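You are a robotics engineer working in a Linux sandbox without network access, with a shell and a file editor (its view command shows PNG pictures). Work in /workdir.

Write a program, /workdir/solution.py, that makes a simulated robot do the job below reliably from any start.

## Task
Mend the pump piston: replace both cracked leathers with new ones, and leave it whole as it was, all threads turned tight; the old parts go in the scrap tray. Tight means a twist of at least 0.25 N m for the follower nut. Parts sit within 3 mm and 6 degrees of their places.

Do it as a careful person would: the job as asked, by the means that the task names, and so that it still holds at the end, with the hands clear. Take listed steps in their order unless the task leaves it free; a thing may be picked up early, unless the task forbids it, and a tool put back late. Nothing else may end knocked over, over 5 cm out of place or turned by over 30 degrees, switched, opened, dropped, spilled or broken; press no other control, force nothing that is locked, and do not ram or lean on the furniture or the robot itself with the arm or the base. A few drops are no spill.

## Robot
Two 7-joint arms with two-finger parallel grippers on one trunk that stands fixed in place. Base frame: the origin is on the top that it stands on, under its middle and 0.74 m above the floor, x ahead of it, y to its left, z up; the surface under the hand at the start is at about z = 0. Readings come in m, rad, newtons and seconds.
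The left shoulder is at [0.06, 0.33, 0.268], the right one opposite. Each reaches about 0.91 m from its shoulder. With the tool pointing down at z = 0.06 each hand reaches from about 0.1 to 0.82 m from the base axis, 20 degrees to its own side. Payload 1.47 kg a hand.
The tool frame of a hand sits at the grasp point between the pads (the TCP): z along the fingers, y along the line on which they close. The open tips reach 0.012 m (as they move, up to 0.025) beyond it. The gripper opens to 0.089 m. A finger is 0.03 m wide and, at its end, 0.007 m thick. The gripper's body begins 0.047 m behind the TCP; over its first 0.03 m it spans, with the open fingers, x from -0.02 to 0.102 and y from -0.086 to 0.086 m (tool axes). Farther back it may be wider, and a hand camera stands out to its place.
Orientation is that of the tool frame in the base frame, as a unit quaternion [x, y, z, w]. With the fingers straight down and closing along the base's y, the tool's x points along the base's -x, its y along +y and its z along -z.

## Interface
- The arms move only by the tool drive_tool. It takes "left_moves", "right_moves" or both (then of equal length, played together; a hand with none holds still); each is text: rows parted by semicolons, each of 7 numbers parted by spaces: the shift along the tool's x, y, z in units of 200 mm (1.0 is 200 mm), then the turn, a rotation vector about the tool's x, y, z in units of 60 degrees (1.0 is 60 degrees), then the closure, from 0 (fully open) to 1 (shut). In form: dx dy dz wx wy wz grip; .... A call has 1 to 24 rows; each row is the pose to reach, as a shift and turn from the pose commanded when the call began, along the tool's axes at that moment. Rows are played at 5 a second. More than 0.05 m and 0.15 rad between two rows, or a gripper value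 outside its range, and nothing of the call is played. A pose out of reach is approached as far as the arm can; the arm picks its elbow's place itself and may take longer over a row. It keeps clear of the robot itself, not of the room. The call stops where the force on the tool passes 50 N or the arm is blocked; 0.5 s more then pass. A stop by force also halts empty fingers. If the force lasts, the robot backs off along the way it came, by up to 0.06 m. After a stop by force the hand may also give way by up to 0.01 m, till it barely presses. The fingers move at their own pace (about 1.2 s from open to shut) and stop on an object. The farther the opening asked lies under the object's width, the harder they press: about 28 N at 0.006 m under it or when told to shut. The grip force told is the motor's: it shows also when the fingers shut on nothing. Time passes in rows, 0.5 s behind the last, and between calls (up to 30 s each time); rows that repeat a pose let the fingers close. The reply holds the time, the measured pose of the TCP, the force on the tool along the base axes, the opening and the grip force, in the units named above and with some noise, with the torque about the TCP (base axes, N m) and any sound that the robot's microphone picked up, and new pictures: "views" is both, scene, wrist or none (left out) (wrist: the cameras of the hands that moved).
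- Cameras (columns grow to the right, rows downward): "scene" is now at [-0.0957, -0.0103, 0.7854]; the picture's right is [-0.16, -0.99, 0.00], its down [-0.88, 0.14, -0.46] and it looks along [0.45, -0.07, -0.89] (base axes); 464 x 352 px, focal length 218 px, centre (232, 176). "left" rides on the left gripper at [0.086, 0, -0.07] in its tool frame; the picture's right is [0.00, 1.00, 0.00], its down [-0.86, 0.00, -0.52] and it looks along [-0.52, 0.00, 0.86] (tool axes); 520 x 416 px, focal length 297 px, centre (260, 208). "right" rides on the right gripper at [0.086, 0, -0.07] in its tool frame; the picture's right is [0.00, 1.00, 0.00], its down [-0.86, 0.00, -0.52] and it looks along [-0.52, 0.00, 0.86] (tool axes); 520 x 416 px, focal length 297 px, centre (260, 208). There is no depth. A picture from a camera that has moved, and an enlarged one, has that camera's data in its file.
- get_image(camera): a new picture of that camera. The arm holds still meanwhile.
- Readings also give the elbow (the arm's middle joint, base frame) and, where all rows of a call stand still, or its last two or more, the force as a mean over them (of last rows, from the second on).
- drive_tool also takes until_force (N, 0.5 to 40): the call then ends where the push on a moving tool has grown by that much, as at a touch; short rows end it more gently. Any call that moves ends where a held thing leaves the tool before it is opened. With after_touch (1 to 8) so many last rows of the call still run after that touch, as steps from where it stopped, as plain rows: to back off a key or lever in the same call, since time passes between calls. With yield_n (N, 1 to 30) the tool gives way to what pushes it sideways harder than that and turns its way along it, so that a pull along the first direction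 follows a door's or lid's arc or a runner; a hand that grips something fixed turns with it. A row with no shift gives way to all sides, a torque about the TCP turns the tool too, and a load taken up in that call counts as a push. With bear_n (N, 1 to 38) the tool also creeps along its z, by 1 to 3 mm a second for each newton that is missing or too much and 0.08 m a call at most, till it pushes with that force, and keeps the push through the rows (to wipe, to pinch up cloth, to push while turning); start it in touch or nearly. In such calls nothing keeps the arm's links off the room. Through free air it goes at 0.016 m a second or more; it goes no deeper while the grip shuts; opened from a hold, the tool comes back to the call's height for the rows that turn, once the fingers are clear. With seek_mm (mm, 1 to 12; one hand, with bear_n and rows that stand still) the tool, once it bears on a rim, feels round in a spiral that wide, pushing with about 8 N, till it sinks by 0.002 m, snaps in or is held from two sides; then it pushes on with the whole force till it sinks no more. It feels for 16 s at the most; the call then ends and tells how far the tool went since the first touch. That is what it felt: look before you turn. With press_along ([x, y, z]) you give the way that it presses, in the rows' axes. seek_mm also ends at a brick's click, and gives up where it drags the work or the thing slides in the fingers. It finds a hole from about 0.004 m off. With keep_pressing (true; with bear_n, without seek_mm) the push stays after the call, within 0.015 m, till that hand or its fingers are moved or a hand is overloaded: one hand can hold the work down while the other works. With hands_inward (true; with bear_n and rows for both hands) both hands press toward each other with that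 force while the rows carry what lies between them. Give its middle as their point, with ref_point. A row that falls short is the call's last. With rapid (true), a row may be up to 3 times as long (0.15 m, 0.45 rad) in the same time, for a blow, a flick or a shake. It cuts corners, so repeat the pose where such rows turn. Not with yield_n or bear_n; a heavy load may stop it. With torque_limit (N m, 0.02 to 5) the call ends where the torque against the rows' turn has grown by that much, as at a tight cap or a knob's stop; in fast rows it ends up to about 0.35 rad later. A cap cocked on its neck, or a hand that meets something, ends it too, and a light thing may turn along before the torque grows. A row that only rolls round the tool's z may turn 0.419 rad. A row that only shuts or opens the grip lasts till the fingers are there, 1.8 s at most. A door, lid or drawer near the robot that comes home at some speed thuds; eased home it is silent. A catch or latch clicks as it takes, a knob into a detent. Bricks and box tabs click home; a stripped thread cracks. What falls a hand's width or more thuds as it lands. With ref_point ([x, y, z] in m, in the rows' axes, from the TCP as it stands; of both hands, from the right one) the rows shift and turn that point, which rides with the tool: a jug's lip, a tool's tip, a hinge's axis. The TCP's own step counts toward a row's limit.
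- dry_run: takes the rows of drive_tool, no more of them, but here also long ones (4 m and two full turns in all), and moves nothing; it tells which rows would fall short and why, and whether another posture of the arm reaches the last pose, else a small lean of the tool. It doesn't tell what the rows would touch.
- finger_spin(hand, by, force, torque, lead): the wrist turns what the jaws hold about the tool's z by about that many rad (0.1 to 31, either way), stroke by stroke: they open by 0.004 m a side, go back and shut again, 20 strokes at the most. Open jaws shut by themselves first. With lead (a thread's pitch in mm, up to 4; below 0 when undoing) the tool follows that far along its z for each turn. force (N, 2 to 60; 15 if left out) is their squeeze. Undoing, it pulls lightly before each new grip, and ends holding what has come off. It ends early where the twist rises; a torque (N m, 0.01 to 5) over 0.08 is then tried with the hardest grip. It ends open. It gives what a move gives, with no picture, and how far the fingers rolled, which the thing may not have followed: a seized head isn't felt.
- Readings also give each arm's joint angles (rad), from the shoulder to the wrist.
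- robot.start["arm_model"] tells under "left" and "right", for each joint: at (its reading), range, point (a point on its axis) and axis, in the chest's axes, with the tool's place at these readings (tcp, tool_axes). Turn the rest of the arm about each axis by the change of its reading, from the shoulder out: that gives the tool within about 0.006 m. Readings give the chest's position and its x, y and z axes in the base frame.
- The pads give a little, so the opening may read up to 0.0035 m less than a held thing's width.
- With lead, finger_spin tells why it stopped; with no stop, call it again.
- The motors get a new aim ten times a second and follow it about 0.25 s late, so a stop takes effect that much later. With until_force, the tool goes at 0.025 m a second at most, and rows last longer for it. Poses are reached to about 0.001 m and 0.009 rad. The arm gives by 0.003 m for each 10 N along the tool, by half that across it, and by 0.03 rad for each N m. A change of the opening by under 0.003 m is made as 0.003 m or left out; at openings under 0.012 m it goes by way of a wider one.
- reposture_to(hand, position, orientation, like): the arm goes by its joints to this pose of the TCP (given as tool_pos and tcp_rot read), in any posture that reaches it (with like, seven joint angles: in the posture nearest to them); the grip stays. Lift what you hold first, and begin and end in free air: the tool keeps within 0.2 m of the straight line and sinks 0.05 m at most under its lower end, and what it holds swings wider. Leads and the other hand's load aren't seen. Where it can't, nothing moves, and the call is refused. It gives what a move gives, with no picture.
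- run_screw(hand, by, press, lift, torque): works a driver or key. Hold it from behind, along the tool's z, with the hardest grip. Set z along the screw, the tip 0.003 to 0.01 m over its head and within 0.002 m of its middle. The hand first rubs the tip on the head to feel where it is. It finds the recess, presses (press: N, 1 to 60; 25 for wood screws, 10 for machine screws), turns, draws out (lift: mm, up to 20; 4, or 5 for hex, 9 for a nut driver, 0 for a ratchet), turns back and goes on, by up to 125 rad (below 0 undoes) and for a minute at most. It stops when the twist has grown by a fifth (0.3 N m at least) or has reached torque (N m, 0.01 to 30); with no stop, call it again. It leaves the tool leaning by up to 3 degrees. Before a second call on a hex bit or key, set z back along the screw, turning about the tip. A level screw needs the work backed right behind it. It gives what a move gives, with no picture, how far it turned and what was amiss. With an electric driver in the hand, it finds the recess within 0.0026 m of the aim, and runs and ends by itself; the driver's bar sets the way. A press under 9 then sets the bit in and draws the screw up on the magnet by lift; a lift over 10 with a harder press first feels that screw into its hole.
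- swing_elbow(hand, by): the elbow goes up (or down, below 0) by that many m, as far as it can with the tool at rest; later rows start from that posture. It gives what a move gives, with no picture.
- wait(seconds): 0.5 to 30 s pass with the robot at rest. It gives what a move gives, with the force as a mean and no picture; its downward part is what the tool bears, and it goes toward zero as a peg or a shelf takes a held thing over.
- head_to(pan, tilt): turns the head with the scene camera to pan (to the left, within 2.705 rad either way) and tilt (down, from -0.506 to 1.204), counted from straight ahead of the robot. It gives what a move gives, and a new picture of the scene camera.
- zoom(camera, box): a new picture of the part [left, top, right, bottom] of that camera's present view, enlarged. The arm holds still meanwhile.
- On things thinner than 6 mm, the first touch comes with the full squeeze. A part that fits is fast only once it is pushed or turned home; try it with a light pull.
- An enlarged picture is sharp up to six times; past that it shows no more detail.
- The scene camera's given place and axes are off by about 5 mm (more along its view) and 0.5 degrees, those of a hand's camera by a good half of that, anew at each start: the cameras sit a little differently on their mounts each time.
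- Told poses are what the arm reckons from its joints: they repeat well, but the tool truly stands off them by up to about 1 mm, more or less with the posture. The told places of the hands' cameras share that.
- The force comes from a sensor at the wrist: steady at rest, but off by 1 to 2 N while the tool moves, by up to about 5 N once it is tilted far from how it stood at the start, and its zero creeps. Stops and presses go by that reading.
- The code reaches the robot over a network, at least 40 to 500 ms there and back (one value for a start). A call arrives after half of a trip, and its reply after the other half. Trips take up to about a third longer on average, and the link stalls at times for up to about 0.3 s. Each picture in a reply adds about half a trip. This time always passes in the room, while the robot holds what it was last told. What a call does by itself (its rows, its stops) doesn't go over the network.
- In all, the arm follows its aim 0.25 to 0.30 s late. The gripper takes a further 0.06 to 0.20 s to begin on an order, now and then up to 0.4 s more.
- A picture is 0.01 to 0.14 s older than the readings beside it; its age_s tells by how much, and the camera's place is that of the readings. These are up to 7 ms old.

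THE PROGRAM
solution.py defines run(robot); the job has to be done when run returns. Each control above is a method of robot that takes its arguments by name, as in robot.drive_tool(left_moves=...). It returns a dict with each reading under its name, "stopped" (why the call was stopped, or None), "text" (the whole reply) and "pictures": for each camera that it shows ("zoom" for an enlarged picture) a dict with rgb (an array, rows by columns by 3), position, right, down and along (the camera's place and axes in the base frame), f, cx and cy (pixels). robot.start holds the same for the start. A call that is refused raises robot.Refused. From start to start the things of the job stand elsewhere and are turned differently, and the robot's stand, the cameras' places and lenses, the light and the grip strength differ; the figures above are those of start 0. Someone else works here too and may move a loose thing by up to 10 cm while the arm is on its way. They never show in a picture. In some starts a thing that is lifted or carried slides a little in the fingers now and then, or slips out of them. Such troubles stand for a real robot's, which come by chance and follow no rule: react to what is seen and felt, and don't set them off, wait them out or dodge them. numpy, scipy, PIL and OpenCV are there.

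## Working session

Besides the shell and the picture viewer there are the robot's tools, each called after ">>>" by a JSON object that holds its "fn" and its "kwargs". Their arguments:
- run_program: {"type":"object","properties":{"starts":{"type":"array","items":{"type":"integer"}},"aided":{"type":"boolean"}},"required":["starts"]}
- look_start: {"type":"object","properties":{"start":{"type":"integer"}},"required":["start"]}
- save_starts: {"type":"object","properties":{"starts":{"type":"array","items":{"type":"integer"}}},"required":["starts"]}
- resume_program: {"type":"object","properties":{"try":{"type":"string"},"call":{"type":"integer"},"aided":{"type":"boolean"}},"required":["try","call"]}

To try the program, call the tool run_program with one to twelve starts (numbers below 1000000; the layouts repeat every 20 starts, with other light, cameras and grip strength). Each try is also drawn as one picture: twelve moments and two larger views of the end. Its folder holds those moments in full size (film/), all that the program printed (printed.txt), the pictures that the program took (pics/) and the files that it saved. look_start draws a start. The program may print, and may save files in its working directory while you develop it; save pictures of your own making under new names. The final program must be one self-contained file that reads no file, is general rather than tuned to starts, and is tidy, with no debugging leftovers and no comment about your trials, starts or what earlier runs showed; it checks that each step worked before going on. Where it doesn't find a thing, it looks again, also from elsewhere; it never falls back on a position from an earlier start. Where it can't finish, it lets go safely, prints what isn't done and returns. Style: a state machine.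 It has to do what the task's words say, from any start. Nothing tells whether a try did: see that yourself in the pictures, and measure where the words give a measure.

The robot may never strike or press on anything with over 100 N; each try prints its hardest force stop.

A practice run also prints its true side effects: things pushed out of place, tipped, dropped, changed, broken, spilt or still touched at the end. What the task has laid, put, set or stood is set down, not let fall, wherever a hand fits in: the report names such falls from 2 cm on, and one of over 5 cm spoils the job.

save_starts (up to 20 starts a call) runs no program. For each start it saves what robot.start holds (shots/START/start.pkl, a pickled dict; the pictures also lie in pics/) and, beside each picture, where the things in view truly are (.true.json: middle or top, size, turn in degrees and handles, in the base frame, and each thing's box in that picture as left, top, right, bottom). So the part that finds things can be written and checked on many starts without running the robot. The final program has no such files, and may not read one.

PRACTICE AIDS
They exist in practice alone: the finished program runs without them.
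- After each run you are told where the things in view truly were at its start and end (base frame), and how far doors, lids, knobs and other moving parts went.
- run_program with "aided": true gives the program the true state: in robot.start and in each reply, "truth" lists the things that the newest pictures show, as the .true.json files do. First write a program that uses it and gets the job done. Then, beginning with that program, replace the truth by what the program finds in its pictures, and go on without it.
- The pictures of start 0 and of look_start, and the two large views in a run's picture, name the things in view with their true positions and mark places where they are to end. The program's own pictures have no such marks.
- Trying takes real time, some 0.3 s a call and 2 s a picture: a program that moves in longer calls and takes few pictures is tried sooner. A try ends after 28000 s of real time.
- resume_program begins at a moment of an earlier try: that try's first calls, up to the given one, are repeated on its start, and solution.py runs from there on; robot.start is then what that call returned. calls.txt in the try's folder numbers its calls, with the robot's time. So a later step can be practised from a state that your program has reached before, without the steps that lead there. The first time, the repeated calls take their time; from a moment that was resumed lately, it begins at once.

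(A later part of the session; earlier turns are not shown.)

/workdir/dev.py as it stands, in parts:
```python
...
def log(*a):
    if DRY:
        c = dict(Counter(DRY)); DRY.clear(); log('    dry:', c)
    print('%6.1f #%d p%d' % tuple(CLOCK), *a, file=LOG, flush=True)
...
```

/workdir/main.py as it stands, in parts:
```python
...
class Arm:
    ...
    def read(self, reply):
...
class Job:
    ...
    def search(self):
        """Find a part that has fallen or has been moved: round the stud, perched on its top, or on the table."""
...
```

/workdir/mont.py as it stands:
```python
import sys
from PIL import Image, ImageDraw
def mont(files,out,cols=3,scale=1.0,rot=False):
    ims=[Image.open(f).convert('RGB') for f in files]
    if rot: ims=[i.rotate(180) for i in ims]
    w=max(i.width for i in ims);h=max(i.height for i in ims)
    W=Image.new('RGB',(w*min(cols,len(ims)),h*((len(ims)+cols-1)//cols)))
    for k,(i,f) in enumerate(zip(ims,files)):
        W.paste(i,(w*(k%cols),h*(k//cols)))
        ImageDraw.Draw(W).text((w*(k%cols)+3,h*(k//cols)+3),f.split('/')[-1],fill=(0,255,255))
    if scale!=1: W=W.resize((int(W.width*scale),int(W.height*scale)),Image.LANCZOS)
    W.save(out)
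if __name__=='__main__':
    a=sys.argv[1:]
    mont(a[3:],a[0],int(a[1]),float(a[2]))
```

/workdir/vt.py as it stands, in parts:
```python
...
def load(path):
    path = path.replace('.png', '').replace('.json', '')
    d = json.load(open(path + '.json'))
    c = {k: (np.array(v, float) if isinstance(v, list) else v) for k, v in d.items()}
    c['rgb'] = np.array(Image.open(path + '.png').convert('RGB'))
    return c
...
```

```bash
cd /workdir && ls runs | tail -14; ls runs/058_start156; grep -n -i "spin\|sight\|fit " runs/058_start156/log.txt | head -40 | cut -c1-300
```

```text
057_start177
057_start178
058_start155
058_start156
058_start157
058_start158
058_start159
058_start162
058_start163
058_start164
058_start165
058_start167
058_start169
058_start170
calls.txt
film
film.png
log.txt
pics
printed.txt
solution.py
state_0.pkl
state_102.pkl
state_11.pkl
state_137.pkl
state_147.pkl
state_157.pkl
state_171.pkl
state_201.pkl
state_220.pkl
state_233.pkl
state_245.pkl
state_256.pkl
state_26.pkl
state_280.pkl
state_296.pkl
state_311.pkl
state_320.pkl
state_337.pkl
state_62.pkl
state_64.pkl
state_78.pkl
state_88.pkl
10:  24.4 #16 p4       fit s0.95 d [-3.94  7.33 -2.29] col [-0.51  0.15  0.56]
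11:  28.9 #19 p5       fit s0.92 d [ 1.3  -0.38 -0.22] col [-1.06  0.37  0.61]
12:  36.2 #23 p6       fit s0.89 d [0.85 1.15 0.33] col [-0.08  0.12  0.56]
13:  40.3 #26 p7       fit s0.89 d [0.48 0.05 0.35] col [-0.65  0.16  0.56]
16: 118.4 #36 p7     finger_spin fingers rolled: -14.661 | strokes: 6
17: 118.4 #37 p8       fit s0.86 d [ 0.15 -0.05  3.31] col [-1.19  0.45  0.64]
18: 118.4 #37 p8    sight_on_piston True [ 0.23   -0.0601  0.1543]
19: 200.5 #44 p8     finger_spin fingers rolled: -15.708 | strokes: 6
20: 200.5 #45 p9       fit s0.87 d [-0.06  0.13  2.75] col [-0.17  0.15  0.5 ]
21: 200.5 #45 p9    sight_on_piston True [ 0.23   -0.0601  0.1571]
22: 254.0 #53 p9     finger_spin fingers rolled: -3.91 | strokes: 5 | stopped: it turns too hard, or the strokes slip, at about 0.69 N m
23: 254.0 #54 p10       fit s0.85 d [-0.2   0.25  0.22] col [-0.34  0.15  0.53]
24: 254.0 #54 p10    sight_on_piston True [ 0.23   -0.0601  0.1573]
25: 296.9 #57 p10     finger_spin fingers rolled: -3.892 | strokes: 5 | stopped: it turns too hard, or the strokes slip, at about 0.68 N m
26: 296.9 #58 p11       fit s0.85 d [-0.34  0.1   0.04] col [-0.4   0.15  0.54]
27: 296.9 #58 p11    sight_on_piston True [ 0.23   -0.0601  0.1573]
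28: 339.8 #61 p11     finger_spin fingers rolled: -3.892 | strokes: 5 | stopped: it turns too hard, or the strokes slip, at about 0.66 N m
29: 339.8 #62 p12       fit s0.85 d [-0.16 -0.01 -0.06] col [-0.35  0.15  0.54]
30: 339.8 #62 p12    sight_on_piston True [ 0.23   -0.0601  0.1573]
34: 417.4 #70 p12     finger_spin fingers rolled: -5.655 | strokes: 7
35: 417.4 #71 p13       fit s0.88 d [-0.25  0.21 -0.13] col [-0.34  0.12  0.61]
36: 417.4 #71 p13    sight_on_piston True [ 0.23   -0.0601  0.1571]
37: 488.5 #75 p13     finger_spin fingers rolled: -10.821 | strokes: 6 | stopped: it has come off its thread and is still held
38: 491.3 #78 p14       fit s0.90 d [-0.45 -0.18 -1.36] col [-1.35  0.47  0.53]
42: 498.0 #83 p16       fit s0.86 d [0.04 0.11 0.1 ] col [-0.39  0.15  0.54]
45: 506.0 #88 p17       fit s0.83 d [-0.22 -0.04  0.  ] col [-0.5   0.15  0.58]
48: 525.0 #102 p18       fit s0.76 d [-0.15 -0.3   0.78] col [-0.79 -0.01 -0.05]
56: 535.1 #132 p21       fit s0.70 d [0.   0.07 0.07] col [-0.66 -0.   -0.05]
61: 558.8 #147 p23       fit s0.71 d [-0.22 -1.25 -0.64] col [ 0.15 -0.07 -0.09]
65: 563.8 #152 p25       fit s0.51 d [-0.15 -3.69 -3.25] col [-0.18 -0.05 -0.08]
68: 572.2 #157 p26       fit s0.64 d [0.45 5.92 0.  ] col [-0.29 -0.05 -0.05]
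71: 593.5 #171 p27       fit s0.70 d [-0.23 -0.23  0.01] col [-1.31  0.01 -0.02]
77: 602.4 #196 p29       fit s0.70 d [-0.02  0.12  0.22] col [-0.73 -0.01 -0.05]
84: 622.1 #208 p31       fit s0.80 d [-3.76  7.81  0.  ] col [-0.42  0.39  0.38]
87: 625.5 #212 p32       fit s0.81 d [ 0.08 -0.32  0.  ] col [-0.42  0.39  0.37]
89: 627.6 #214 p33       fit s0.87 d [-0.31  0.35  0.  ] col [-0.59  0.39  0.4 ]
91: 631.4 #216 p34       fit s0.84 d [-0.08 -0.3   0.  ] col [-0.85  0.38  0.42]
93: 636.7 #220 p35       fit s0.77 d [-0.01 -0.25  0.06] col [-0.78  0.37  0.39]
96: 643.0 #225 p36       fit s0.79 d [-0.03 -0.03 -0.01] col [-0.71  0.35  0.31]
99: 667.4 #230 p37       fit s0.65 d [ 0.07 -0.12  1.47] col [-0.78  0.32  0.29]
```

```bash
cd /workdir && cat src/d_arm.py; cat dev.py
```

```text
# ------------------------------------------------------------------ moving

DOWN = Rotation.from_quat([0, 1, 0, 0])
FULL_GAP = 0.0889
YAWS = np.radians(np.arange(-180, 180, 15))
LEANS = (0.0, 0.2, -0.2, 0.35, -0.35)       # above zero the camera's side of the hand is up
TRAVEL_HEIGHTS = (0.22, 0.27, 0.34, 0.40)   # of the TCP
FREE_AIR = 0.33                             # with the TCP over this height the hand is clear of everything
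ELBOW_OUT = (1.15, -0.7, -0.31, 1.51, -0.27, 2.29, -1.4)    # a posture that leaves the other arm most room


def wrap(angle):
    return (angle + np.pi) % (2 * np.pi) - np.pi


def pointing_down(yaw, lean=0.0):
    return Rotation.from_euler('z', yaw) * DOWN * Rotation.from_euler('y', lean)


def tip_length(gap):
    """How far the finger tips stand out beyond the TCP at this opening."""
    return np.interp(gap, (0.018, 0.036, 0.053, 0.071, 0.089), (0.0255, 0.0247, 0.0226, 0.0188, 0.0125))


@dataclass
class Pose:
    position: np.ndarray
    turn: Rotation

    @property
    def yaw(self):
        _, _, z, w = (self.turn * DOWN.inv()).as_quat()
        return wrap(2 * np.arctan2(z, w))

    @property
    def slant(self):
        return (Rotation.from_euler('z', -self.yaw) * self.turn * DOWN.inv()).as_rotvec()

    def raised(self, by):
        return Pose(self.position + by * UP, self.turn)

    def at_height(self, z):
        return self.raised(z - self.position[2])

    def is_near(self, other, distance, angle):
        return np.linalg.norm(self.position - other.position) < distance \
            and (self.turn.inv() * other.turn).magnitude() < angle

    def to_base(self, points):
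        return self.position + self.turn.apply(points)

    def to_tool(self, points):
        return self.turn.inv().apply(points - self.position)


def between(start, end, swing, shares):
    """Poses along the straight line, the yaw changing by swing on the way."""
    yaw, first, last = start.yaw, start.slant, end.slant
    return [Pose(start.position + share * (end.position - start.position),
                 Rotation.from_euler('z', yaw + share * swing)
                 * Rotation.from_rotvec(first + share * (last - first)) * DOWN) for share in shares]


class Arm:
    """One arm with its hand and its camera."""

    def __init__(self, robot, side):
        self.robot, self.side = robot, side
        self.outward = 1 if side == 'left' else -1
        self.read(robot.start)
        self.closure = 1 - min(self.gap, FULL_GAP) / FULL_GAP
        self.model = {key: np.array(value, float) for key, value in robot.start['arm_model'][side].items()}
        self.chest = np.array(robot.start['chest position'])
        picture = robot.start['pictures'][side]
        self.lens = View(picture, self.pose.to_tool(np.array(picture['position'])))
        self.lens.axes = self.pose.turn.inv().apply(self.lens.axes)
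        self.mount_error = np.zeros(6)
        self.slack = 6 * MM             # allowance for the camera's mount till that is learnt
        self.table_colour = np.zeros(3)
        self.parked = False
        self.overhead = self.pose       # where the hand last was at a travelling height
        self.missed = []                # goals that it fell short of

    def read(self, reply):
        def reading(name):
            return np.array(reply[f'{self.side}_{name}'], float)

        self.pose = Pose(reading('tool_pos'), Rotation.from_quat(reading('tcp_rot')))
        self.gap = float(reading('finger_gap'))
        self.force, self.torque = reading('contact_force'), reading('ft_torque')
        self.joints = reading('joint angles')
        return reply

    def rows(self, poses):
        """The poses as rows for drive_tool; turns run on past half a circle without a jump."""
        rows, last = [], np.array([0.0, 0.0, 0.0, 1.0])
        for pose in poses:
            quaternion = (self.pose.turn.inv() * pose.turn).as_quat()
            last = quaternion if quaternion @ last >= 0 else -quaternion
            turn = unit(last[:3]) * 2 * np.arctan2(np.linalg.norm(last[:3]), last[3])
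            numbers = [*self.pose.to_tool(pose.position) / 0.2, *turn / np.radians(60), self.closure]
            rows.append(' '.join(f'{number:.5f}' for number in numbers))
        return {f'{self.side}_moves': '; '.join(rows)}

    def drive(self, poses, **options):
        self.parked = False
        if self.pose.position[2] > TRAVEL_HEIGHTS[0] - 5 * MM:
            self.overhead = self.pose
        return self.read(self.robot.drive_tool(**self.rows(poses), **options))['stopped']

    def tool_at(self, joints):
        model = self.model
        position, turn = model['tcp'], Rotation.from_matrix(model['tool_axes'].T)
        for point, axis, change in reversed(list(zip(model['point'], model['axis'], joints - model['at']))):
            step = Rotation.from_rotvec(axis * change)
            position, turn = point + step.apply(position - point), step * turn
        return Pose(position + self.chest, turn)

    def strain_at(self, point):
        """How far a point on the table lies outside the ring round the shoulder in which the hand works at ease."""
        distance = np.linalg.norm((point - self.model['point'][0])[:2])
        return max(0.0, 0.26 - distance, distance - 0.66)

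    def bearing(self, pose):
        """The direction from the shoulder to a pose, seen from above."""
        x, y, _ = pose.position - self.model['point'][0]
        return np.arctan2(y, x)

    def upright_posture(self, pose):
        """The joint angles that reach a pose with the elbow in the upright plane through hand and shoulder."""
        bearing = self.bearing(pose)
        guess = [-self.outward * bearing, 0, 0, 1.6, 0, 1.4, wrap(self.outward * (pose.yaw - bearing) - np.pi)]

        def misfit(joints):
            tool = self.tool_at(joints)
            return [*100 * (tool.position - pose.position), *20 * (tool.turn.inv() * pose.turn).as_rotvec(), joints[2]]

        return least_squares(misfit, guess).x

    def wrist_at(self, pose):
        """About where the last joint will stand at this pose."""
        turn = pose.yaw - self.pose.yaw - self.bearing(pose) + self.bearing(self.pose)
        return wrap(self.joints[-1] + self.outward * turn)

    def swing(self, start, end):
        """The change of yaw between two poses that keeps the last joint off its ends."""
        change, carried = wrap(end.yaw - start.yaw), self.bearing(end) - self.bearing(start)
        if abs(change - carried) < 0.3:
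            return change
        return carried + self.outward * (self.wrist_at(end) - self.wrist_at(start))

    def sweep(self, start, route, stride):
        """Poses along a route, a stride apart at most; 1 rad of yaw counts as 0.1 m."""
        poses = []
        for first, last in zip([start, *route], route):
            swing = self.swing(first, last)
            count = 1 + int(max(np.linalg.norm(last.position - first.position), 0.1 * abs(swing)) / stride)
            poses += between(first, last, swing, np.arange(1, count + 1) / count)
        return poses

    def can_follow(self, route):
        rows = self.rows(self.sweep(self.pose, route, 0.18))
        try:
            return 'every row is in reach' in self.robot.dry_run(**rows)['text']
        except self.robot.Refused:
            return False

    def glide(self, goal, step, **options):
        """Go straight to goal in rows of that step at most. Returns why it stopped, if it did."""
        for _ in range(12):
            swing = self.swing(self.pose, goal)
            turn = abs(swing) + np.linalg.norm(goal.slant - self.pose.slant)
            needed = max(np.linalg.norm(goal.position - self.pose.position) / step, turn / 0.13, 1)
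            ease = [0.3, 0.65] if needed > 2 and step > 0.01 else []
            lengths = np.cumsum([*ease, *[1] * int(np.ceil(needed - 2 * sum(ease))), *ease[::-1]])
            poses = between(self.pose, goal, swing, lengths / lengths[-1])
            stopped = self.drive(poses[:22], **options)
            if stopped or len(poses) <= 22:
                return stopped
        return 'it gets no nearer'

    def move(self, goal, step=0.035, **options):
        stopped = self.glide(goal, step, **options)
        if stopped:
            raise Trouble(stopped.split(';')[0])
        if not self.pose.is_near(goal, 6 * MM, 0.06):
            self.missed.append(goal)
            raise OutOfReach(f'the {self.side} arm fell short of its goal')

    def settle(self, goal, within=0.3 * MM):
        """Work off the little that a move leaves over."""
        for _ in range(4):
            miss = goal.position - self.pose.position
            if np.hypot(miss[0], miss[1]) < within and abs(miss[2]) < 2.5 * within:
                return
            self.move(goal)

    def open_to(self, gap):
        self.closure = float(np.clip(1 - gap / FULL_GAP, 0, 1))
        self.drive([self.pose] * 2)

    def shut(self):
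        self.closure = 1.0
        self.drive([self.pose] * 3)

    def spin(self, **options):
        reply = self.read(self.robot.finger_spin(hand=self.side, **options))
        self.closure = 1 - min(self.gap, FULL_GAP) / FULL_GAP
        return reply['stopped'] or ''

    def draw_back(self):
        """Gently up to a travelling height: straight up, or else the way that the hand came down."""
        for goal in (self.pose.at_height(TRAVEL_HEIGHTS[0]), self.overhead):
            if self.pose.position[2] < TRAVEL_HEIGHTS[0] - 5 * MM:
                self.glide(goal, 5 * MM, until_force=15)

    def climb(self):
        """Up to where the arm has free air all round."""
        if self.pose.position[2] < FREE_AIR:
            self.glide(self.pose.at_height(FREE_AIR), 0.035)
        x, y, z = self.pose.position
        self.glide(Pose(np.array([np.clip(x, 0.25, 0.33), y, max(z, 0.40)]), self.pose.turn), 0.04)

    def reposture(self, goal, like):
        try:
            self.read(self.robot.reposture_to(hand=self.side, position=goal.position.tolist(),
                                              orientation=goal.turn.as_quat().tolist(), like=list(map(float, like))))
        except self.robot.Refused:
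            self.glide(goal, 0.04)

    def straighten(self):
        """Bring the elbow upright again: long moves and turns let the arm's posture wander."""
        self.climb()
        goal = Pose(self.pose.position, pointing_down(1.6 * self.outward))
        self.reposture(goal, self.upright_posture(goal))

    def park(self):
        """Up and out to its own side, clear of the work and of the scene camera's view."""
        if not self.parked:
            rest = Pose(np.array([0.25, 0.32 * self.outward, 0.55]), pointing_down(self.outward))
            self.climb()
            self.glide(Pose(rest.position, self.pose.turn), 0.04)
            self.reposture(rest, ELBOW_OUT)
            self.parked = True

    def view_of(self, picture):
        """A picture of the hand's camera, placed by the tool's reading and the camera's learnt mount."""
        view = View(picture)
        self.pose = Pose(self.pose.position, Rotation.from_matrix(view.axes.T @ self.lens.axes))
        position, axes = remount(self.lens.position, self.lens.axes, self.mount_error)
        view.position, view.axes = self.pose.to_base(position), self.pose.turn.apply(axes)
        view.fingers = [self.pose.to_base(finger_points(self.gap) * [1, way, 1]) for way in (1, -1)]
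        return view

    def look(self):
        view = self.view_of(self.robot.get_image(camera=self.side)['pictures'][self.side])
        self.table_colour = view.balance(self.pose.position).table
        return view

    def look_closely(self, point, half=0.04):
        box = self.lens.box_round(self.pose.to_tool(point), half)
        view = self.view_of(self.robot.zoom(camera=self.side, box=box)['pictures']['zoom'])
        view.colour -= self.table_colour
        return view


def remount(position, axes, error):
    """A camera's place and axes, put right by a shift and a turn in its own axes."""
    return position + error[:3] @ axes, Rotation.from_rotvec(error[3:]).as_matrix().T @ axes


def appearance(position, axes, point):
    """The direction and the size with which a camera sees a thing, each counted in its usual error."""
    local = axes @ (point - position)
    return np.append(local / 0.002, 1 / 0.03) / np.linalg.norm(local)


def finger_points(gap):
    """Points on the outside of the finger on the tool's +y side, in the tool frame."""
    tip = tip_length(gap)
    outline = ((-0.035, 0.0), (tip, 0.0), (tip, 0.007), (tip - 0.012, 0.011), (tip - 0.025, 0.014),
               (tip - 0.040, 0.020), (-0.035, 0.035))
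    return np.array([(x, gap / 2 + y, z) for z, y in outline for x in (-0.015, 0, 0.015)])


def hand_points(gap):
    """Points on the outside of the fingers, the gripper and its camera, in the tool frame."""
    points = [*finger_points(gap), *finger_points(gap) * [1, -1, 1]]
    blocks = (((-0.015, 0.015), gap / 2 + 0.047, (-0.09, -0.05)),   # knuckles
              ((-0.032, 0.032), 0.053, (-0.10, -0.044)),            # gripper
              ((-0.043, 0.043), 0.053, (-0.22, -0.11)),             # wrist
              ((-0.062, 0.105), 0.018, (-0.135, -0.075)),           # fittings
              ((0.075, 0.105), 0.016, (-0.075, -0.063)))            # camera
    for xs, y, zs in blocks:
        points += itertools.product(*(np.linspace(low, high, 2 + int((high - low) / 0.022))
                                      for low, high in (xs, (-y, y), zs)))
    return np.array(points)


def box_distance(points, placing, length, width, top, at=(0, 0)):
    x, y, z = placing.to_own(points).T
    beyond = np.abs(x - at[0]) - length / 2, np.abs(y - at[1]) - width / 2, z - top
    return np.linalg.norm(np.maximum(beyond, 0), axis=0)


def post_distance(points, middle, radius, top):
    beyond = np.linalg.norm(points[:, :2] - middle[:2], axis=1) - radius, points[:, 2] - top
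    return np.linalg.norm(np.maximum(beyond, 0), axis=0)
# ---- development log (not part of the final program)
import functools, traceback, time
np.set_printoptions(precision=4, suppress=True, linewidth=220)
LOG = open('log.txt', 'w')
CLOCK = [0.0, 0, 0]
DRY = []
def log(*a):
    if DRY:
        c = dict(Counter(DRY)); DRY.clear(); log('    dry:', c)
    print('%6.1f #%d p%d' % tuple(CLOCK), *a, file=LOG, flush=True)
class Spy:
    def __init__(s, robot): s._r = robot; s.start = robot.start; s.Refused = robot.Refused
    def __getattr__(s, name):
        fn = getattr(s._r, name)
        def call(**kw):
            r = fn(**kw); CLOCK[1] += 1; CLOCK[2] += len(r.get('pictures') or {})
            CLOCK[0] = r.get('clock', CLOCK[0])
            if name == 'dry_run':
                if 'every row' not in r['text']:
                    DRY.append(r['text'].split('(row')[-1].split(';')[0].split(': ')[-1][:30])
            elif r.get('stopped') or name == 'finger_spin' or 'sound' in r['text']:
                keys = ('clock', 'left_', 'right_', 'chest', 'head', 'right joints', 'left joints')
                log('   ', name, ' | '.join(l for l in r['text'].split('\n') if not l.startswith(keys)).replace('the force on the tool changed by as much as was asked', 'TOUCH').split('; the commanded pose')[0][:260])
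            return r
        return call
import pickle
class Saver(pickle.Pickler):
    def persistent_id(s, o):
        if isinstance(o, Spy): return 'robot'
        n = getattr(o, '__name__', None) if callable(o) else None
        if n and globals().get(n) is o and getattr(o, '__module__', None) == Pose.__module__: return n
class Loader(pickle.Unpickler):
    def persistent_load(s, n): return s.robot if n == 'robot' else globals()[n]
def save_state(job):
    for a in job.arms: a.lens.logs = a.lens.colour = None
    with open('state_%d.pkl' % CLOCK[1], 'wb') as f: Saver(f).dump((job, list(CLOCK)))
def load_state(robot, run, call):
    with open('/workdir/runs/%s/state_%d.pkl' % (run, call), 'rb') as f:
        l = Loader(f); l.robot = Spy(robot); job, clock = l.load()
    CLOCK[0], CLOCK[1] = clock[:2]
    job.__dict__.setdefault('crooked', False)
    for a in job.arms: a.lens.fingers = []; a.__dict__.setdefault('slack', 0.0 if a.mount_error.any() else 0.006)
    for p in job.bench.parts:
        p.__dict__.setdefault('doubted', [])
        p.shape = next(s for s in (LEATHER, UPTURNED, SPACER, NUT) if s.outer == p.shape.outer)
    return job
def wrap_method(cls, name, after=None, before=False):
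    fn = getattr(cls, name)
    @functools.wraps(fn)
    def w(self, *a, **k):
        if before: save_state(self)
        if before: log('STATE', name, self.bench.held.name if self.bench.held else (self.wanted().name if self.wanted() else ''), *[np.round(a.joints, 1) for a in self.arms if not a.parked])
        try: r = fn(self, *a, **k)
        except Trouble as t:
            if before: log('  TROUBLE', t, [l.name for l in traceback.extract_tb(t.__traceback__) if l.name != 'w'])
            raise
        if after: log('  ', name, after(self, r, *a))
        return r
    setattr(cls, name, w)
def pl(p): return None if p is None else '(%.3f %.3f %.0f s%.2f)' % (p.x, p.y, np.degrees(p.yaw), p.score)
AFTER = dict(
    survey=lambda s, r: f'leaf {pl(s.bench.leaflet)} tray {pl(s.bench.tray)} plate {pl(s.bench.plate)} new {[p.top for p in s.bench.new]} {s.arm.side} {s.home_yaw}',
    calibrate=lambda s, r: f'{s.arm.mount_error * 1000} stud {s.bench.stud}')
for n in ('survey calibrate unscrew pull_off lay_aside scrap fetch thread_on tighten inspect recover regroup search turn_over').split():
    if hasattr(Job, n): wrap_method(Job, n, AFTER.get(n), True)
wrap_method(Job, 'measure_held', lambda s, r: 'CROOKED' if s.crooked else f'{s.held_top * 1000} tilt {np.degrees(s.held_axis[0]):.1f} base {s.holder.pose.to_base(s.held_top)} gap {s.holder.gap} F {s.holder.force}')
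wrap_method(Job, 'plan', lambda s, r, *a: r and f'{a[0].side} yaw {np.degrees(r[0]):.0f} lean {r[1]} via {[np.round(p.position, 3).tolist() for p in r[2]]}')
wrap_method(Job, 'sight_on_piston', lambda s, r, *a: f'{r} {a[0].top}')
wrap_method(Bench, 'find_level', lambda s, r, *a: f'{a[1].name} {r} {a[1].top}')
wrap_method(Bench, 'find_tumbled', lambda s, r, *a: f'{r} at {a[2]} ' + (f'{a[1].centre} axis {np.round(a[1].axis, 2)} {"UPTURNED" * (a[1].shape is UPTURNED)}' if r else ''))
wrap_method(Bench, 'is_in_tray', lambda s, r, *a: f'{r} {green(a[0].sample(a[0].colour, disc(a[1].top, 0.022))).mean():.2f}')
wrap_method(Bench, 'find_tray', lambda s, r, *a: f'{r} {pl(s.tray)}')
wrap_method(Arm, 'reposture', lambda s, r, *a: f'{s.side} {np.round(s.joints, 1)}')
_fit = fit_ring
def fit_ring(view, shape, top, axis, freedoms):
    f = _fit(view, shape, top, axis, freedoms)
    if 2 < len(freedoms) < 5 or freedoms[0][2] > 0.004: log('      fit s%.2f' % f.support, 'd', np.round((f.top - top) * 1000, 2), 'col', np.round(np.median(f.colour, 0), 2))
    return f
_tumbled = fit_tumbled
def fit_tumbled(view, shapes, centre, tinted):
    t = time.time(); f = _tumbled(view, shapes, centre, tinted)
    log('      tumbled s%.2f' % f.support, f.top, np.round(f.axis, 2), 'up' * (f.shape is UPTURNED), 'col', np.round(np.median(f.colour, 0), 2), '%.1fs' % (time.time() - t))
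    return f
def run(robot):
    t = time.time()
    try: Job(Spy(robot)).run()
    except Exception: log(traceback.format_exc()); raise
    log('END real %.0f s' % (time.time() - t))
```

```bash
cd /workdir && sed -n 1,40p runs/058_start156/log.txt | cut -c1-220; sed -n 28,78p runs/058_start156/calls.txt | cut -c1-200; cat pv.py
```

```text
   0.0 #0 p0 STATE survey  [ 1.1 -0.7 -0.4  2.2 -0.3  1.6 -2.4] [ 0.7 -0.2 -0.1  1.8 -0.   1.6 -2.5]
   5.5 #3 p0    reposture right [ 1.1 -0.7 -0.3  1.5 -0.3  2.3 -1.5]
  11.5 #6 p0    reposture left [ 1.1 -0.7 -0.3  1.5 -0.3  2.3 -1.5]
  12.8 #7 p1    find_tray True (0.236 -0.320 -90 s0.92)
  12.8 #8 p2    find_level lower new leather True [0.3521 0.119  0.016 ]
  12.8 #8 p2    find_level upper new leather True [0.1073 0.0132 0.016 ]
  19.7 #10 p2    reposture right [ 0.1 -0.6 -0.   1.6 -0.   2.2 -1.5]
  19.7 #11 p2    survey leaf (0.430 -0.025 4 s0.74) tray (0.236 -0.320 -90 s0.92) plate (0.233 -0.068 -90 s1.00) new [array([0.3521, 0.119 , 0.016 ]), array([0.1073, 0.0132, 0.016 ])] right -1.6
  19.7 #11 p2 STATE calibrate  [ 0.1 -0.6 -0.   1.6 -0.   2.2 -1.5]
  24.4 #16 p4       fit s0.95 d [-3.94  7.33 -2.29] col [-0.51  0.15  0.56]
  28.9 #19 p5       fit s0.92 d [ 1.3  -0.38 -0.22] col [-1.06  0.37  0.61]
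  36.2 #23 p6       fit s0.89 d [0.85 1.15 0.33] col [-0.08  0.12  0.56]
  40.3 #26 p7       fit s0.89 d [0.48 0.05 0.35] col [-0.65  0.16  0.56]
  40.3 #26 p7    calibrate [ 0.666   0.8009 -1.9436 -0.4936  0.1748 -0.1245] stud [ 0.23   -0.0601  0.147 ]
  40.3 #26 p7 STATE unscrew  [ 0.1 -0.7  0.8  2.6  0.5  1.1 -1. ]
 118.4 #36 p7     finger_spin fingers rolled: -14.661 | strokes: 6
 118.4 #37 p8       fit s0.86 d [ 0.15 -0.05  3.31] col [-1.19  0.45  0.64]
 118.4 #37 p8    sight_on_piston True [ 0.23   -0.0601  0.1543]
 200.5 #44 p8     finger_spin fingers rolled: -15.708 | strokes: 6
 200.5 #45 p9       fit s0.87 d [-0.06  0.13  2.75] col [-0.17  0.15  0.5 ]
 200.5 #45 p9    sight_on_piston True [ 0.23   -0.0601  0.1571]
 254.0 #53 p9     finger_spin fingers rolled: -3.91 | strokes: 5 | stopped: it turns too hard, or the strokes slip, at about 0.69 N m
 254.0 #54 p10       fit s0.85 d [-0.2   0.25  0.22] col [-0.34  0.15  0.53]
 254.0 #54 p10    sight_on_piston True [ 0.23   -0.0601  0.1573]
 296.9 #57 p10     finger_spin fingers rolled: -3.892 | strokes: 5 | stopped: it turns too hard, or the strokes slip, at about 0.68 N m
 296.9 #58 p11       fit s0.85 d [-0.34  0.1   0.04] col [-0.4   0.15  0.54]
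 296.9 #58 p11    sight_on_piston True [ 0.23   -0.0601  0.1573]
 339.8 #61 p11     finger_spin fingers rolled: -3.892 | strokes: 5 | stopped: it turns too hard, or the strokes slip, at about 0.66 N m
 339.8 #62 p12       fit s0.85 d [-0.16 -0.01 -0.06] col [-0.35  0.15  0.54]
 339.8 #62 p12    sight_on_piston True [ 0.23   -0.0601  0.1573]
 339.8 #62 p12   TROUBLE the nut does not come off ['unscrew']
 339.8 #62 p12 STATE recover  [ 1.3 -0.5 -0.3  2.6 -0.2  1.  -0.4]
 344.3 #64 p12 STATE unscrew  [ 1.3 -0.5 -0.3  2.5 -0.2  1.1 -0.4]
 417.4 #70 p12     finger_spin fingers rolled: -5.655 | strokes: 7
 417.4 #71 p13       fit s0.88 d [-0.25  0.21 -0.13] col [-0.34  0.12  0.61]
 417.4 #71 p13    sight_on_piston True [ 0.23   -0.0601  0.1571]
 488.5 #75 p13     finger_spin fingers rolled: -10.821 | strokes: 6 | stopped: it has come off its thread and is still held
 491.3 #78 p14       fit s0.90 d [-0.45 -0.18 -1.36] col [-1.35  0.47  0.53]
 491.3 #78 p14    measure_held [ 0.4026 -0.2572 12.3674] tilt -0.1 base [ 0.2295 -0.0609  0.2084] gap 0.0408 F [ 0.3  0.2 -1.3]
 491.3 #78 p14 STATE lay_aside follower nut [ 1.7 -0.6 -0.6  2.5 -0.3  1.2 -1.6]
28 41.7 s drive_tool
29 42.6 s drive_tool
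30 44.3 s drive_tool
31 46.4 s drive_tool
32 47.3 s drive_tool
33 48.2 s drive_tool
34 49.1 s drive_tool
35 50.0 s drive_tool
36 118.4 s finger_spin
37 118.5 s zoom
38 120.0 s drive_tool
39 124.5 s drive_tool
40 125.4 s drive_tool
41 126.3 s drive_tool
42 127.2 s drive_tool
43 128.1 s drive_tool
44 200.5 s finger_spin
45 200.6 s zoom
46 202.3 s drive_tool
47 207.4 s drive_tool
48 209.3 s drive_tool
49 210.2 s drive_tool
50 211.1 s drive_tool
51 212.0 s drive_tool
52 212.9 s drive_tool
53 254.0 s finger_spin
54 254.1 s zoom
55 255.6 s drive_tool
56 256.5 s drive_tool
57 296.9 s finger_spin
58 297.1 s zoom
59 298.5 s drive_tool
60 299.4 s drive_tool
61 339.8 s finger_spin
62 339.9 s zoom
63 341.6 s drive_tool
64 344.3 s drive_tool
65 344.4 s dry_run
66 345.3 s drive_tool
67 346.2 s drive_tool
68 347.7 s drive_tool
69 349.6 s drive_tool
70 417.4 s finger_spin
71 417.5 s zoom
72 419.1 s drive_tool
73 422.0 s drive_tool
74 422.9 s drive_tool
75 488.5 s finger_spin
76 489.6 s drive_tool
77 491.3 s drive_tool
78 491.4 s zoom
"""pv.py cols scale RUN skip p# ... -> pics/m.png"""
import sys, glob
from mont import mont
cols, scale, run, skip = int(sys.argv[1]), float(sys.argv[2]), sys.argv[3], int(sys.argv[4])
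fs = sorted(glob.glob(f'/workdir/runs/{run}/pics/*.png'), key=lambda f: int(f.split('/')[-1].split('_')[0]))
fs = [f for f in fs if '/000_' not in f]
mont([fs[int(k) - 1 + skip] for k in sys.argv[5:]], 'pics/m.png', cols, scale)
```

```bash
cd /workdir && grep -h "finger_spin" runs/05[3-8]*/log.txt | grep -i "too hard" | cut -c1-200; grep -l "too hard" runs/0[45]*/log.txt
```

```text
 254.0 #53 p9     finger_spin fingers rolled: -3.91 | strokes: 5 | stopped: it turns too hard, or the strokes slip, at about 0.69 N m
 296.9 #57 p10     finger_spin fingers rolled: -3.892 | strokes: 5 | stopped: it turns too hard, or the strokes slip, at about 0.68 N m
 339.8 #61 p11     finger_spin fingers rolled: -3.892 | strokes: 5 | stopped: it turns too hard, or the strokes slip, at about 0.66 N m
runs/043_start113/log.txt
runs/058_start156/log.txt
```

```bash
cd /workdir && python3 pv.py 3 0.8 058_start156 0 7 8 9 10 12 13; grep -n -B8 -A8 "too hard" runs/043_start113/log.txt | cut -c1-200; grep -h "finger_spin" runs/05[3-8]*/log.txt | sed 's/.*finger_spin//' | awk '{print $3, $6, $9,$10,$11,$12}' | head -150 | sort -n | awk '{printf "%s | ", $0} END {print ""}' | cut -c1-4000
```

```text
20- 190.5 #40 p8     drive_tool stopped in row 1 (right hand): the held thing left the tool
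21- 190.5 #40 p8   TROUBLE stopped in row 1 (right hand): the held thing left the tool ['unscrew', 'lift_off', 'move']
22- 190.5 #40 p8 STATE recover follower nut [ 2.2 -1.  -1.   2.6 -0.8  1.3 -3. ]
23- 196.5 #43 p8 STATE search  [ 2.3 -1.1 -0.9  2.5 -0.8  1.5 -3. ]
24- 203.4 #46 p8    reposture right [ 0.9 -0.5  0.   2.   0.   1.6 -0.6]
25- 206.9 #50 p9       fit s0.83 d [0.32 0.32 0.53] col [-0.54  0.11  0.44]
26- 206.9 #50 p9    sight_on_piston True [ 0.2304 -0.0604  0.1575]
27- 206.9 #50 p9 STATE unscrew  [ 0.9 -0.5  0.1  2.6  0.   1.  -0.6]
28: 253.0 #57 p9     finger_spin fingers rolled: -3.194 | strokes: 5 | stopped: it turns too hard, or the strokes slip, at about 0.61 N m
29- 253.0 #58 p10       fit s0.83 d [-0.5   0.29 -0.28] col [-0.95  0.18  0.51]
30- 253.0 #58 p10    sight_on_piston True [ 0.2304 -0.0604  0.1572]
31- 332.5 #65 p10     finger_spin fingers rolled: -8.308 | strokes: 7
32- 332.5 #66 p11       fit s0.85 d [-0.73  0.29 -0.04] col [-0.21  0.08  0.39]
33- 332.5 #66 p11    sight_on_piston True [ 0.2304 -0.0604  0.1572]
34- 365.2 #73 p11     finger_spin fingers rolled: -6.283 | strokes: 3 | stopped: it has come off its thread and is still held
35- 368.2 #76 p12       fit s0.87 d [ 0.11  0.06 -1.36] col [-0.47  0.15  0.5 ]
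36- 368.2 #76 p12    measure_held [-0.0554 -0.1137 12.3635] tilt 0.1 base [ 0.2297 -0.0604  0.2088] gap 0.0408 F [ 0.  -0.1 -1.4]
-17.104 6     | -16.755 6 it has come off | -15.708 6     | -15.708 6     | -15.708 6     | -15.708 6     | -15.708 6     | -15.708 6     | -15.708 6     | -15.708 6     | -15.708 6 it has come off | -15.708 6 it has come off | -15.708 6 it has come off | -15.708 6 it has come off | -15.708 6 it has come off | -15.708 6 it has come off | -15.533 6     | -15.533 6     | -15.533 6 it has come off | -15.533 6 it has come off | -15.359 6     | -15.359 6     | -15.359 6     | -15.359 6     | -15.359 6     | -15.359 6     | -15.359 6     | -15.359 6     | -15.359 6     | -15.359 6     | -15.359 6     | -15.359 6     | -15.359 6 it has come off | -15.359 6 it has come off | -15.01 6     | -15.01 6     | -14.678 7     | -14.678 7     | -14.678 7     | -14.661 6     | -14.661 6     | -14.661 6     | -14.661 6     | -14.661 6     | -14.661 6     | -14.661 6     | -14.486 6     | -14.486 6     | -14.486 6     | -13.963 5 it has come off | -13.631 6     | -12.933 6     | -12.566 5 it has come off | -12.566 5 it has come off | -12.566 5 it has come off | -12.566 5 it has come off | -12.235 6     | -12.235 6     | -12.217 5 it has come off | -12.217 5 it has come off | -12.217 5 it has come off | -12.217 5 it has come off | -12.217 5 it has come off | -12.217 5 it has come off | -12.217 5 it has come off | -11.886 6     | -11.886 6     | -11.537 6     | -11.537 6     | -10.821 6 it has come off | -7.592 8     | -6.283 3 it has come off | -6.283 3 it has come off | -5.655 7     | -5.55 7     | -3.91 5 it turns too hard, | -3.892 5 it turns too hard, | -3.892 5 it turns too hard, | -3.142 2 it has come off | -3.142 2 it has come off | -3.142 2 it has come off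 | -2.967 2 it has come off | -2.793 2 it has come off | -2.793 2 it has come off | -2.793 2 it has come off | -2.443 2 it has come off | -2.443 2 it has come off | 4.747 4 the twist at the | 5.096 4 the twist at the | 5.515 4 the twist at the | 5.515 4 the twist at the | 5.533 4 the twist at the | 5.533 4 the twist at the | 5.533 4 the twist at the | 5.533 4 the twist at the | 5.533 4 the twist at the | 5.533 4 the twist at the | 5.533 4 the twist at the | 5.533 4 the twist at the | 5.55 4 the twist at the | 5.55 4 the twist at the | 5.55 4 the twist at the | 5.55 4 the twist at the | 5.568 4 the twist at the | 5.672 4 the twist at the | 5.777 4 the twist at the | 5.794 4 the twist at the | 5.986 4 the twist at the | 6.126 4 the twist at the | 6.336 5 the twist at the | 6.528 4 the twist at the | 6.58 6 the twist at the | 6.685 5 the twist at the | 6.685 5 the twist at the | 7.034 6 the twist at the | 7.121 5 the twist at the | 7.627 5 the twist at the | 7.662 5 the twist at the | 17.977 7     | 17.977 7     | 18.326 7     | 18.675 7     | 18.675 7     | 18.85 7     | 19.024 7     | 19.024 7     | 19.373 7     | 19.548 7     | 19.722 7     | 19.897 7     | 19.897 7     | 19.897 7     | 19.897 7     | 19.897 7     | 19.897 7     | 19.897 7     | 19.897 7     | 19.897 7     | 19.897 7     | 19.897 7     | 19.897 7     | 19.897 7     | 19.897 7     | 19.897 7     | 19.897 7     | 19.897 7     | 19.897 7     | 19.897 7     | 20.42 7     | 20.42 7     | 
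```

View /workdir/pics/m.png

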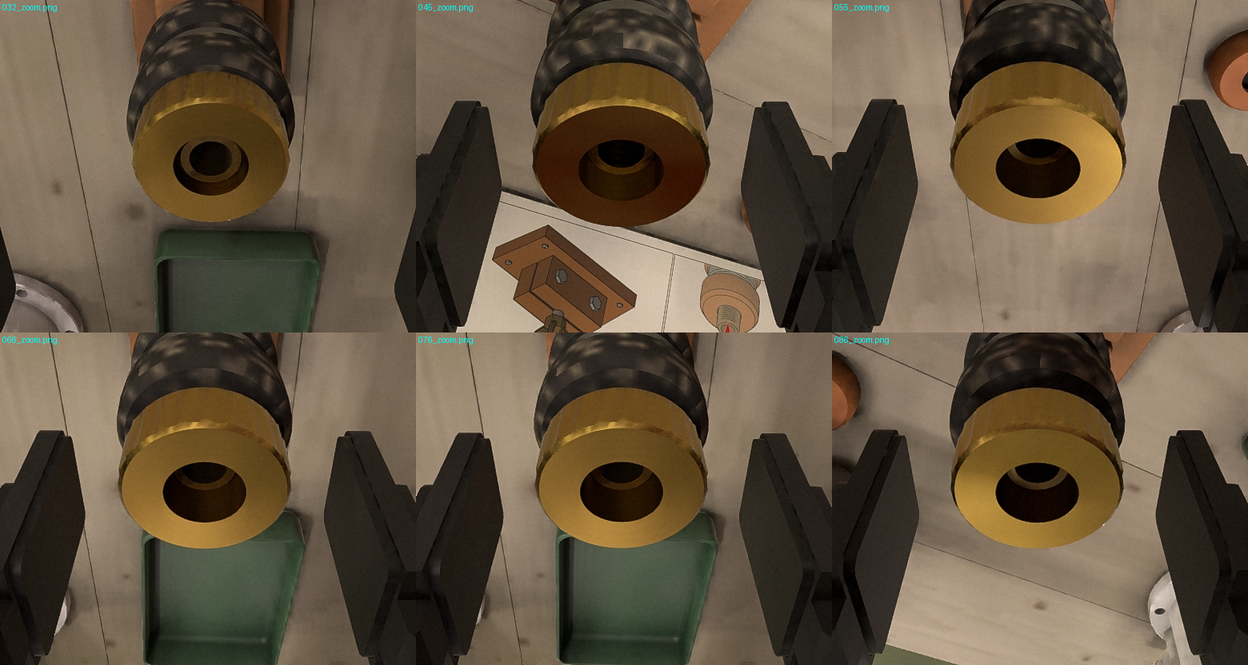

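```bash
cd /workdir && python3 - <<'E'
import pickle,glob,re
s=pickle.load(open('shots/0/start.pkl','rb'))
print(s['arm_model']['right']['range'])
import os
rows=[]
for f in sorted(glob.glob('runs/0[45][0-9]_*/log.txt')):
    t=open(f).read()
    m=re.search(r'calibrate \[.*?\] stud \[\s*(\S+)\s+(\S+)',t)
    if not m: continue
    side=re.search(r'(right|left) (-?\d\.\d)\n',t)
    sp=re.findall(r'fingers rolled: (\S+) \| strokes: (\d+)',t)
    per=[round(float(a)/max(1,int(b)),1) for a,b in sp]
    rows.append((round(float(m.group(1)),2),round(float(m.group(2)),2),f.split('/')[1],side.groups() if side else None,per))
for r in sorted(rows):
    if any(-1.5<p<0 for p in r[4]) or (abs(r[0]-0.23)<0.01 and abs(r[1]+0.06)<0.02): print(r)
print(sorted(set((r[0],r[1]) for r in rows)))
E
```

```text
[[-3.05433, 3.05433], [-2.02458, 2.05949], [-3.05433, 3.05433], [-0.05236, 3.15905], [-3.05433, 3.05433], [-1.65806, 3.10669], [-3.05433, 3.05433]]
(0.18, 0.09, '043_start117', ('right', '-1.6'), [-2.1, -2.5, -0.8, 2.7, 1.3])
(0.18, 0.09, '053_start137', ('right', '-1.6'), [-2.0, -2.5, -1.2])
(0.18, 0.09, '058_start157', ('right', '-1.6'), [-2.0, -2.5, -1.2, 2.7, 1.3])
(0.23, -0.06, '041_start108', ('right', '-1.6'), [-2.4, -2.6, -1.6, 2.8, 1.4])
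(0.23, -0.06, '041_start109', ('right', '-1.6'), [-2.1, -2.6, -2.6, -1.6, 2.8, 1.4])
(0.23, -0.06, '043_start110', ('right', '-1.6'), [-2.4, -2.6, 2.8, 1.4])
(0.23, -0.06, '043_start111', ('right', '-1.6'), [-2.1, -2.5, 2.8, 1.4])
(0.23, -0.06, '043_start112', ('right', '-1.6'), [-2.4, -2.5, 2.8, 1.4])
(0.23, -0.06, '043_start113', ('right', '-1.6'), [-1.9, -2.6, -0.6, -1.2, -2.1, 2.8, 1.4])
(0.23, -0.06, '043_start115', ('right', '-1.6'), [-2.4, -2.6, 2.8, 1.4])
(0.23, -0.06, '043_start116', ('right', '-1.6'), [-2.4, -2.6, 2.8, 1.4])
(0.23, -0.06, '051_start1092', ('right', '-1.6'), [-1.9, -2.6, 2.8, 1.4])
(0.23, -0.06, '051_start1095', ('right', '-1.6'), [-2.4, -2.6, -1.6, 2.8, 1.4])
(0.23, -0.06, '052_start128', ('right', '-1.6'), [-2.4, -2.0, -2.1, 2.8, 1.1])
(0.23, -0.06, '052_start129', ('right', '-1.6'), [-2.1, -2.6, 2.8, 1.4])
(0.23, -0.06, '052_start130', ('right', '-1.6'), [-2.4, -2.6, 2.8, 1.4])
(0.23, -0.06, '052_start131', ('right', '-1.6'), [-2.4, -2.6, 2.8, 1.4])
(0.23, -0.06, '052_start132', ('right', '-1.6'), [-1.9, -2.6, -2.1, 2.8, 1.4])
(0.23, -0.06, '052_start133', ('right', '-1.6'), [-2.4, -2.5, 2.8, 1.1])
(0.23, -0.06, '053_start128', ('right', '-1.6'), [-2.4, -2.6, 2.8, 1.4])
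(0.23, -0.06, '053_start130', ('right', '-1.6'), [-1.9, -2.6, -1.6, 2.8, 1.5])
(0.23, -0.06, '053_start135', ('right', '-1.6'), [-2.1, -2.6, -2.1, 2.8, 1.1])
(0.23, -0.06, '053_start136', ('right', '-1.6'), [-2.4, -2.5, 2.8, 1.4])
(0.23, -0.06, '056_start148', ('right', '-1.6'), [-2.1, -2.6, 2.8, 1.4])
(0.23, -0.06, '056_start149', ('right', '-1.6'), [-2.4, -2.6, -1.6, 2.8, 1.2])
(0.23, -0.06, '056_start150', ('right', '-1.6'), [-2.1, -2.6, 2.8, 1.4])
(0.23, -0.06, '056_start151', ('right', '-1.6'), [-2.4, -2.6, 2.8, 1.4])
(0.23, -0.06, '056_start152', ('right', '-1.6'), [-1.9, -2.6, 2.8, 1.4])
(0.23, -0.06, '056_start153', ('right', '-1.6'), [-2.4, -2.6, -1.6, 2.8, 1.4])
(0.23, -0.06, '057_start168', ('left', '1.6'), [-2.6, -2.5, 2.6, 1.5])
(0.23, -0.06, '058_start155', ('right', '-1.6'), [-2.4, -2.6, 2.8, 1.4])
(0.23, -0.06, '058_start156', ('right', '-1.6'), [-2.4, -2.6, -0.8, -0.8, -0.8, -0.8, -1.8, 2.8, 1.4])
(0.23, -0.06, '058_start169', ('right', '-1.6'), [-1.9, -2.6, -1.6, 2.8, 1.0])
(0.23, -0.06, '058_start170', ('right', '-1.6'), [-2.4, -2.5, 2.8, 1.4])
(0.28, -0.21, '058_start158', ('right', '-1.6'), [-2.6, -2.6, -1.4, -0.9, -0.8, -1.4, 2.9, 1.2])
(0.28, -0.11, '041_start102', ('right', '-1.6'), [-2.6, -2.0, -1.3, 2.8, 1.4])
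(0.28, -0.11, '058_start162', ('right', '-1.6'), [-2.6, -2.6, -1.4, 2.8, 1.4])
(0.28, -0.11, '058_start164', ('right', '-1.6'), [-2.6, -1.9, -1.4, 2.8, 1.4])
(0.33, 0.15, '056_start146', ('right', '-1.6'), [-2.6, -2.6, -1.4, 2.7, 1.3])
[(0.18, 0.09), (0.23, -0.06), (0.28, -0.21), (0.28, -0.11), (0.28, -0.09), (0.33, 0.15)]
```

```bash
cd /workdir && sed -n 316,346p src/f_job.py; cat x1.py; cat drop.py | head -60
```

```text
                self.arm = arm
                return
        raise OutOfReach('no arm reaches the piston')

    def calibrate(self):
        """Find the nut from afar; near looks from three sides tell where the stud stands and how the camera sits."""
        bench, arm = self.bench, self.arm
        arm.open_to(FULL_GAP)
        nut, sightings = bench.on_axis(SEATS[-1]), []
        for z, yaw in ((0.27, 0.0), (0.19, 1.5), (0.19, -1.5), (0.19, 0.0)):
            goal = Pose(np.array([nut[0], nut[1], z]), pointing_down(self.home_yaw + yaw))
            if not sightings:
                self.travel(arm, goal)
                arm.look()
            elif arm.can_follow([goal]):
                arm.move(goal)
            view = arm.look_closely(nut, 0.045)
            freedoms = [*sliding(0.012 if sightings else 0.02), shift(UP, 6 * MM, 2 * MM)]
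            fit = fit_ring(view, NUT_ON_STUD, nut, UP, freedoms)
            if fit.support < 0.6:
                self.arm = bench.plate = None
                raise Trouble('the nut is not seen on the piston')
            nut = nut if sightings else fit.top
            sightings.append((view.position, view.axes, appearance(view.position, view.axes, fit.top)))

        def misfit(unknowns):
            error, top = unknowns[:6], np.append(unknowns[6:], SEATS[-1])
            misses = [appearance(*remount(*told, error), top) - seen for *told, seen in sightings[1:]]
            return np.array([*np.ravel(misses), *error[:3] / (4 * MM), *error[3:] / 0.006])

        solution = least_squares(misfit, np.append(np.zeros(6), nut[:2]), x_scale=MM, loss='soft_l1', f_scale=1.5)
def run(robot):
    experiment(robot, '053_start137', 175, {})
# ---- experiment: parts are let fall on purpose
def dropper(plans):
    """plans: {(state, part name): [(ref, dx, dy, z, lean), ...]}"""
    def hook(name):
        orig = getattr(Job, name)
        def state(job):
            part = job.bench.held
            todo = plans.get((name, part.name))
            if not todo: return orig(job)
            ref, dx, dy, z, lean = todo.pop(0)
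            arm = job.holder
            place = getattr(job.bench, ref).to_base([dx, dy, z])
            log('DROP', part.name, ref, dx, dy, z, lean, place)
            route = next(filter(None, (job.route(arm, job.carrying(place, job.home_yaw + d, lean)) for d in (0, 0.8, -0.8, 1.6, -1.6))), None)
            if route is None:
                log('DROP out of reach'); return
            job.follow(arm, route)
            if lean > 1.1:
                arm.glide(arm.pose.raised(-0.06), 0.003, until_force=2)
                arm.open_to(0.07); arm.glide(Pose(arm.pose.to_base([0, 0, -0.07]), arm.pose.turn), 0.01)
            arm.open_to(0.075); arm.shut()
            raise Trouble('dropped on purpose %d %s' % (len(todo), part.name))
        state.__name__ = name
        setattr(Job, name, state)
    for name in {n for n, _ in plans}: hook(name)
def experiment(robot, run, call, plans, first=None):
    job = load_state(robot, run, call)
    dropper(plans)
    def once():
        del job.survey
        return getattr(job, first)() if first else None
    job.survey = once
    global MOST_REPEATS
    MOST_REPEATS = 3
    try: job.run()
    except Exception: log(traceback.format_exc()); raise
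    log('END')
```

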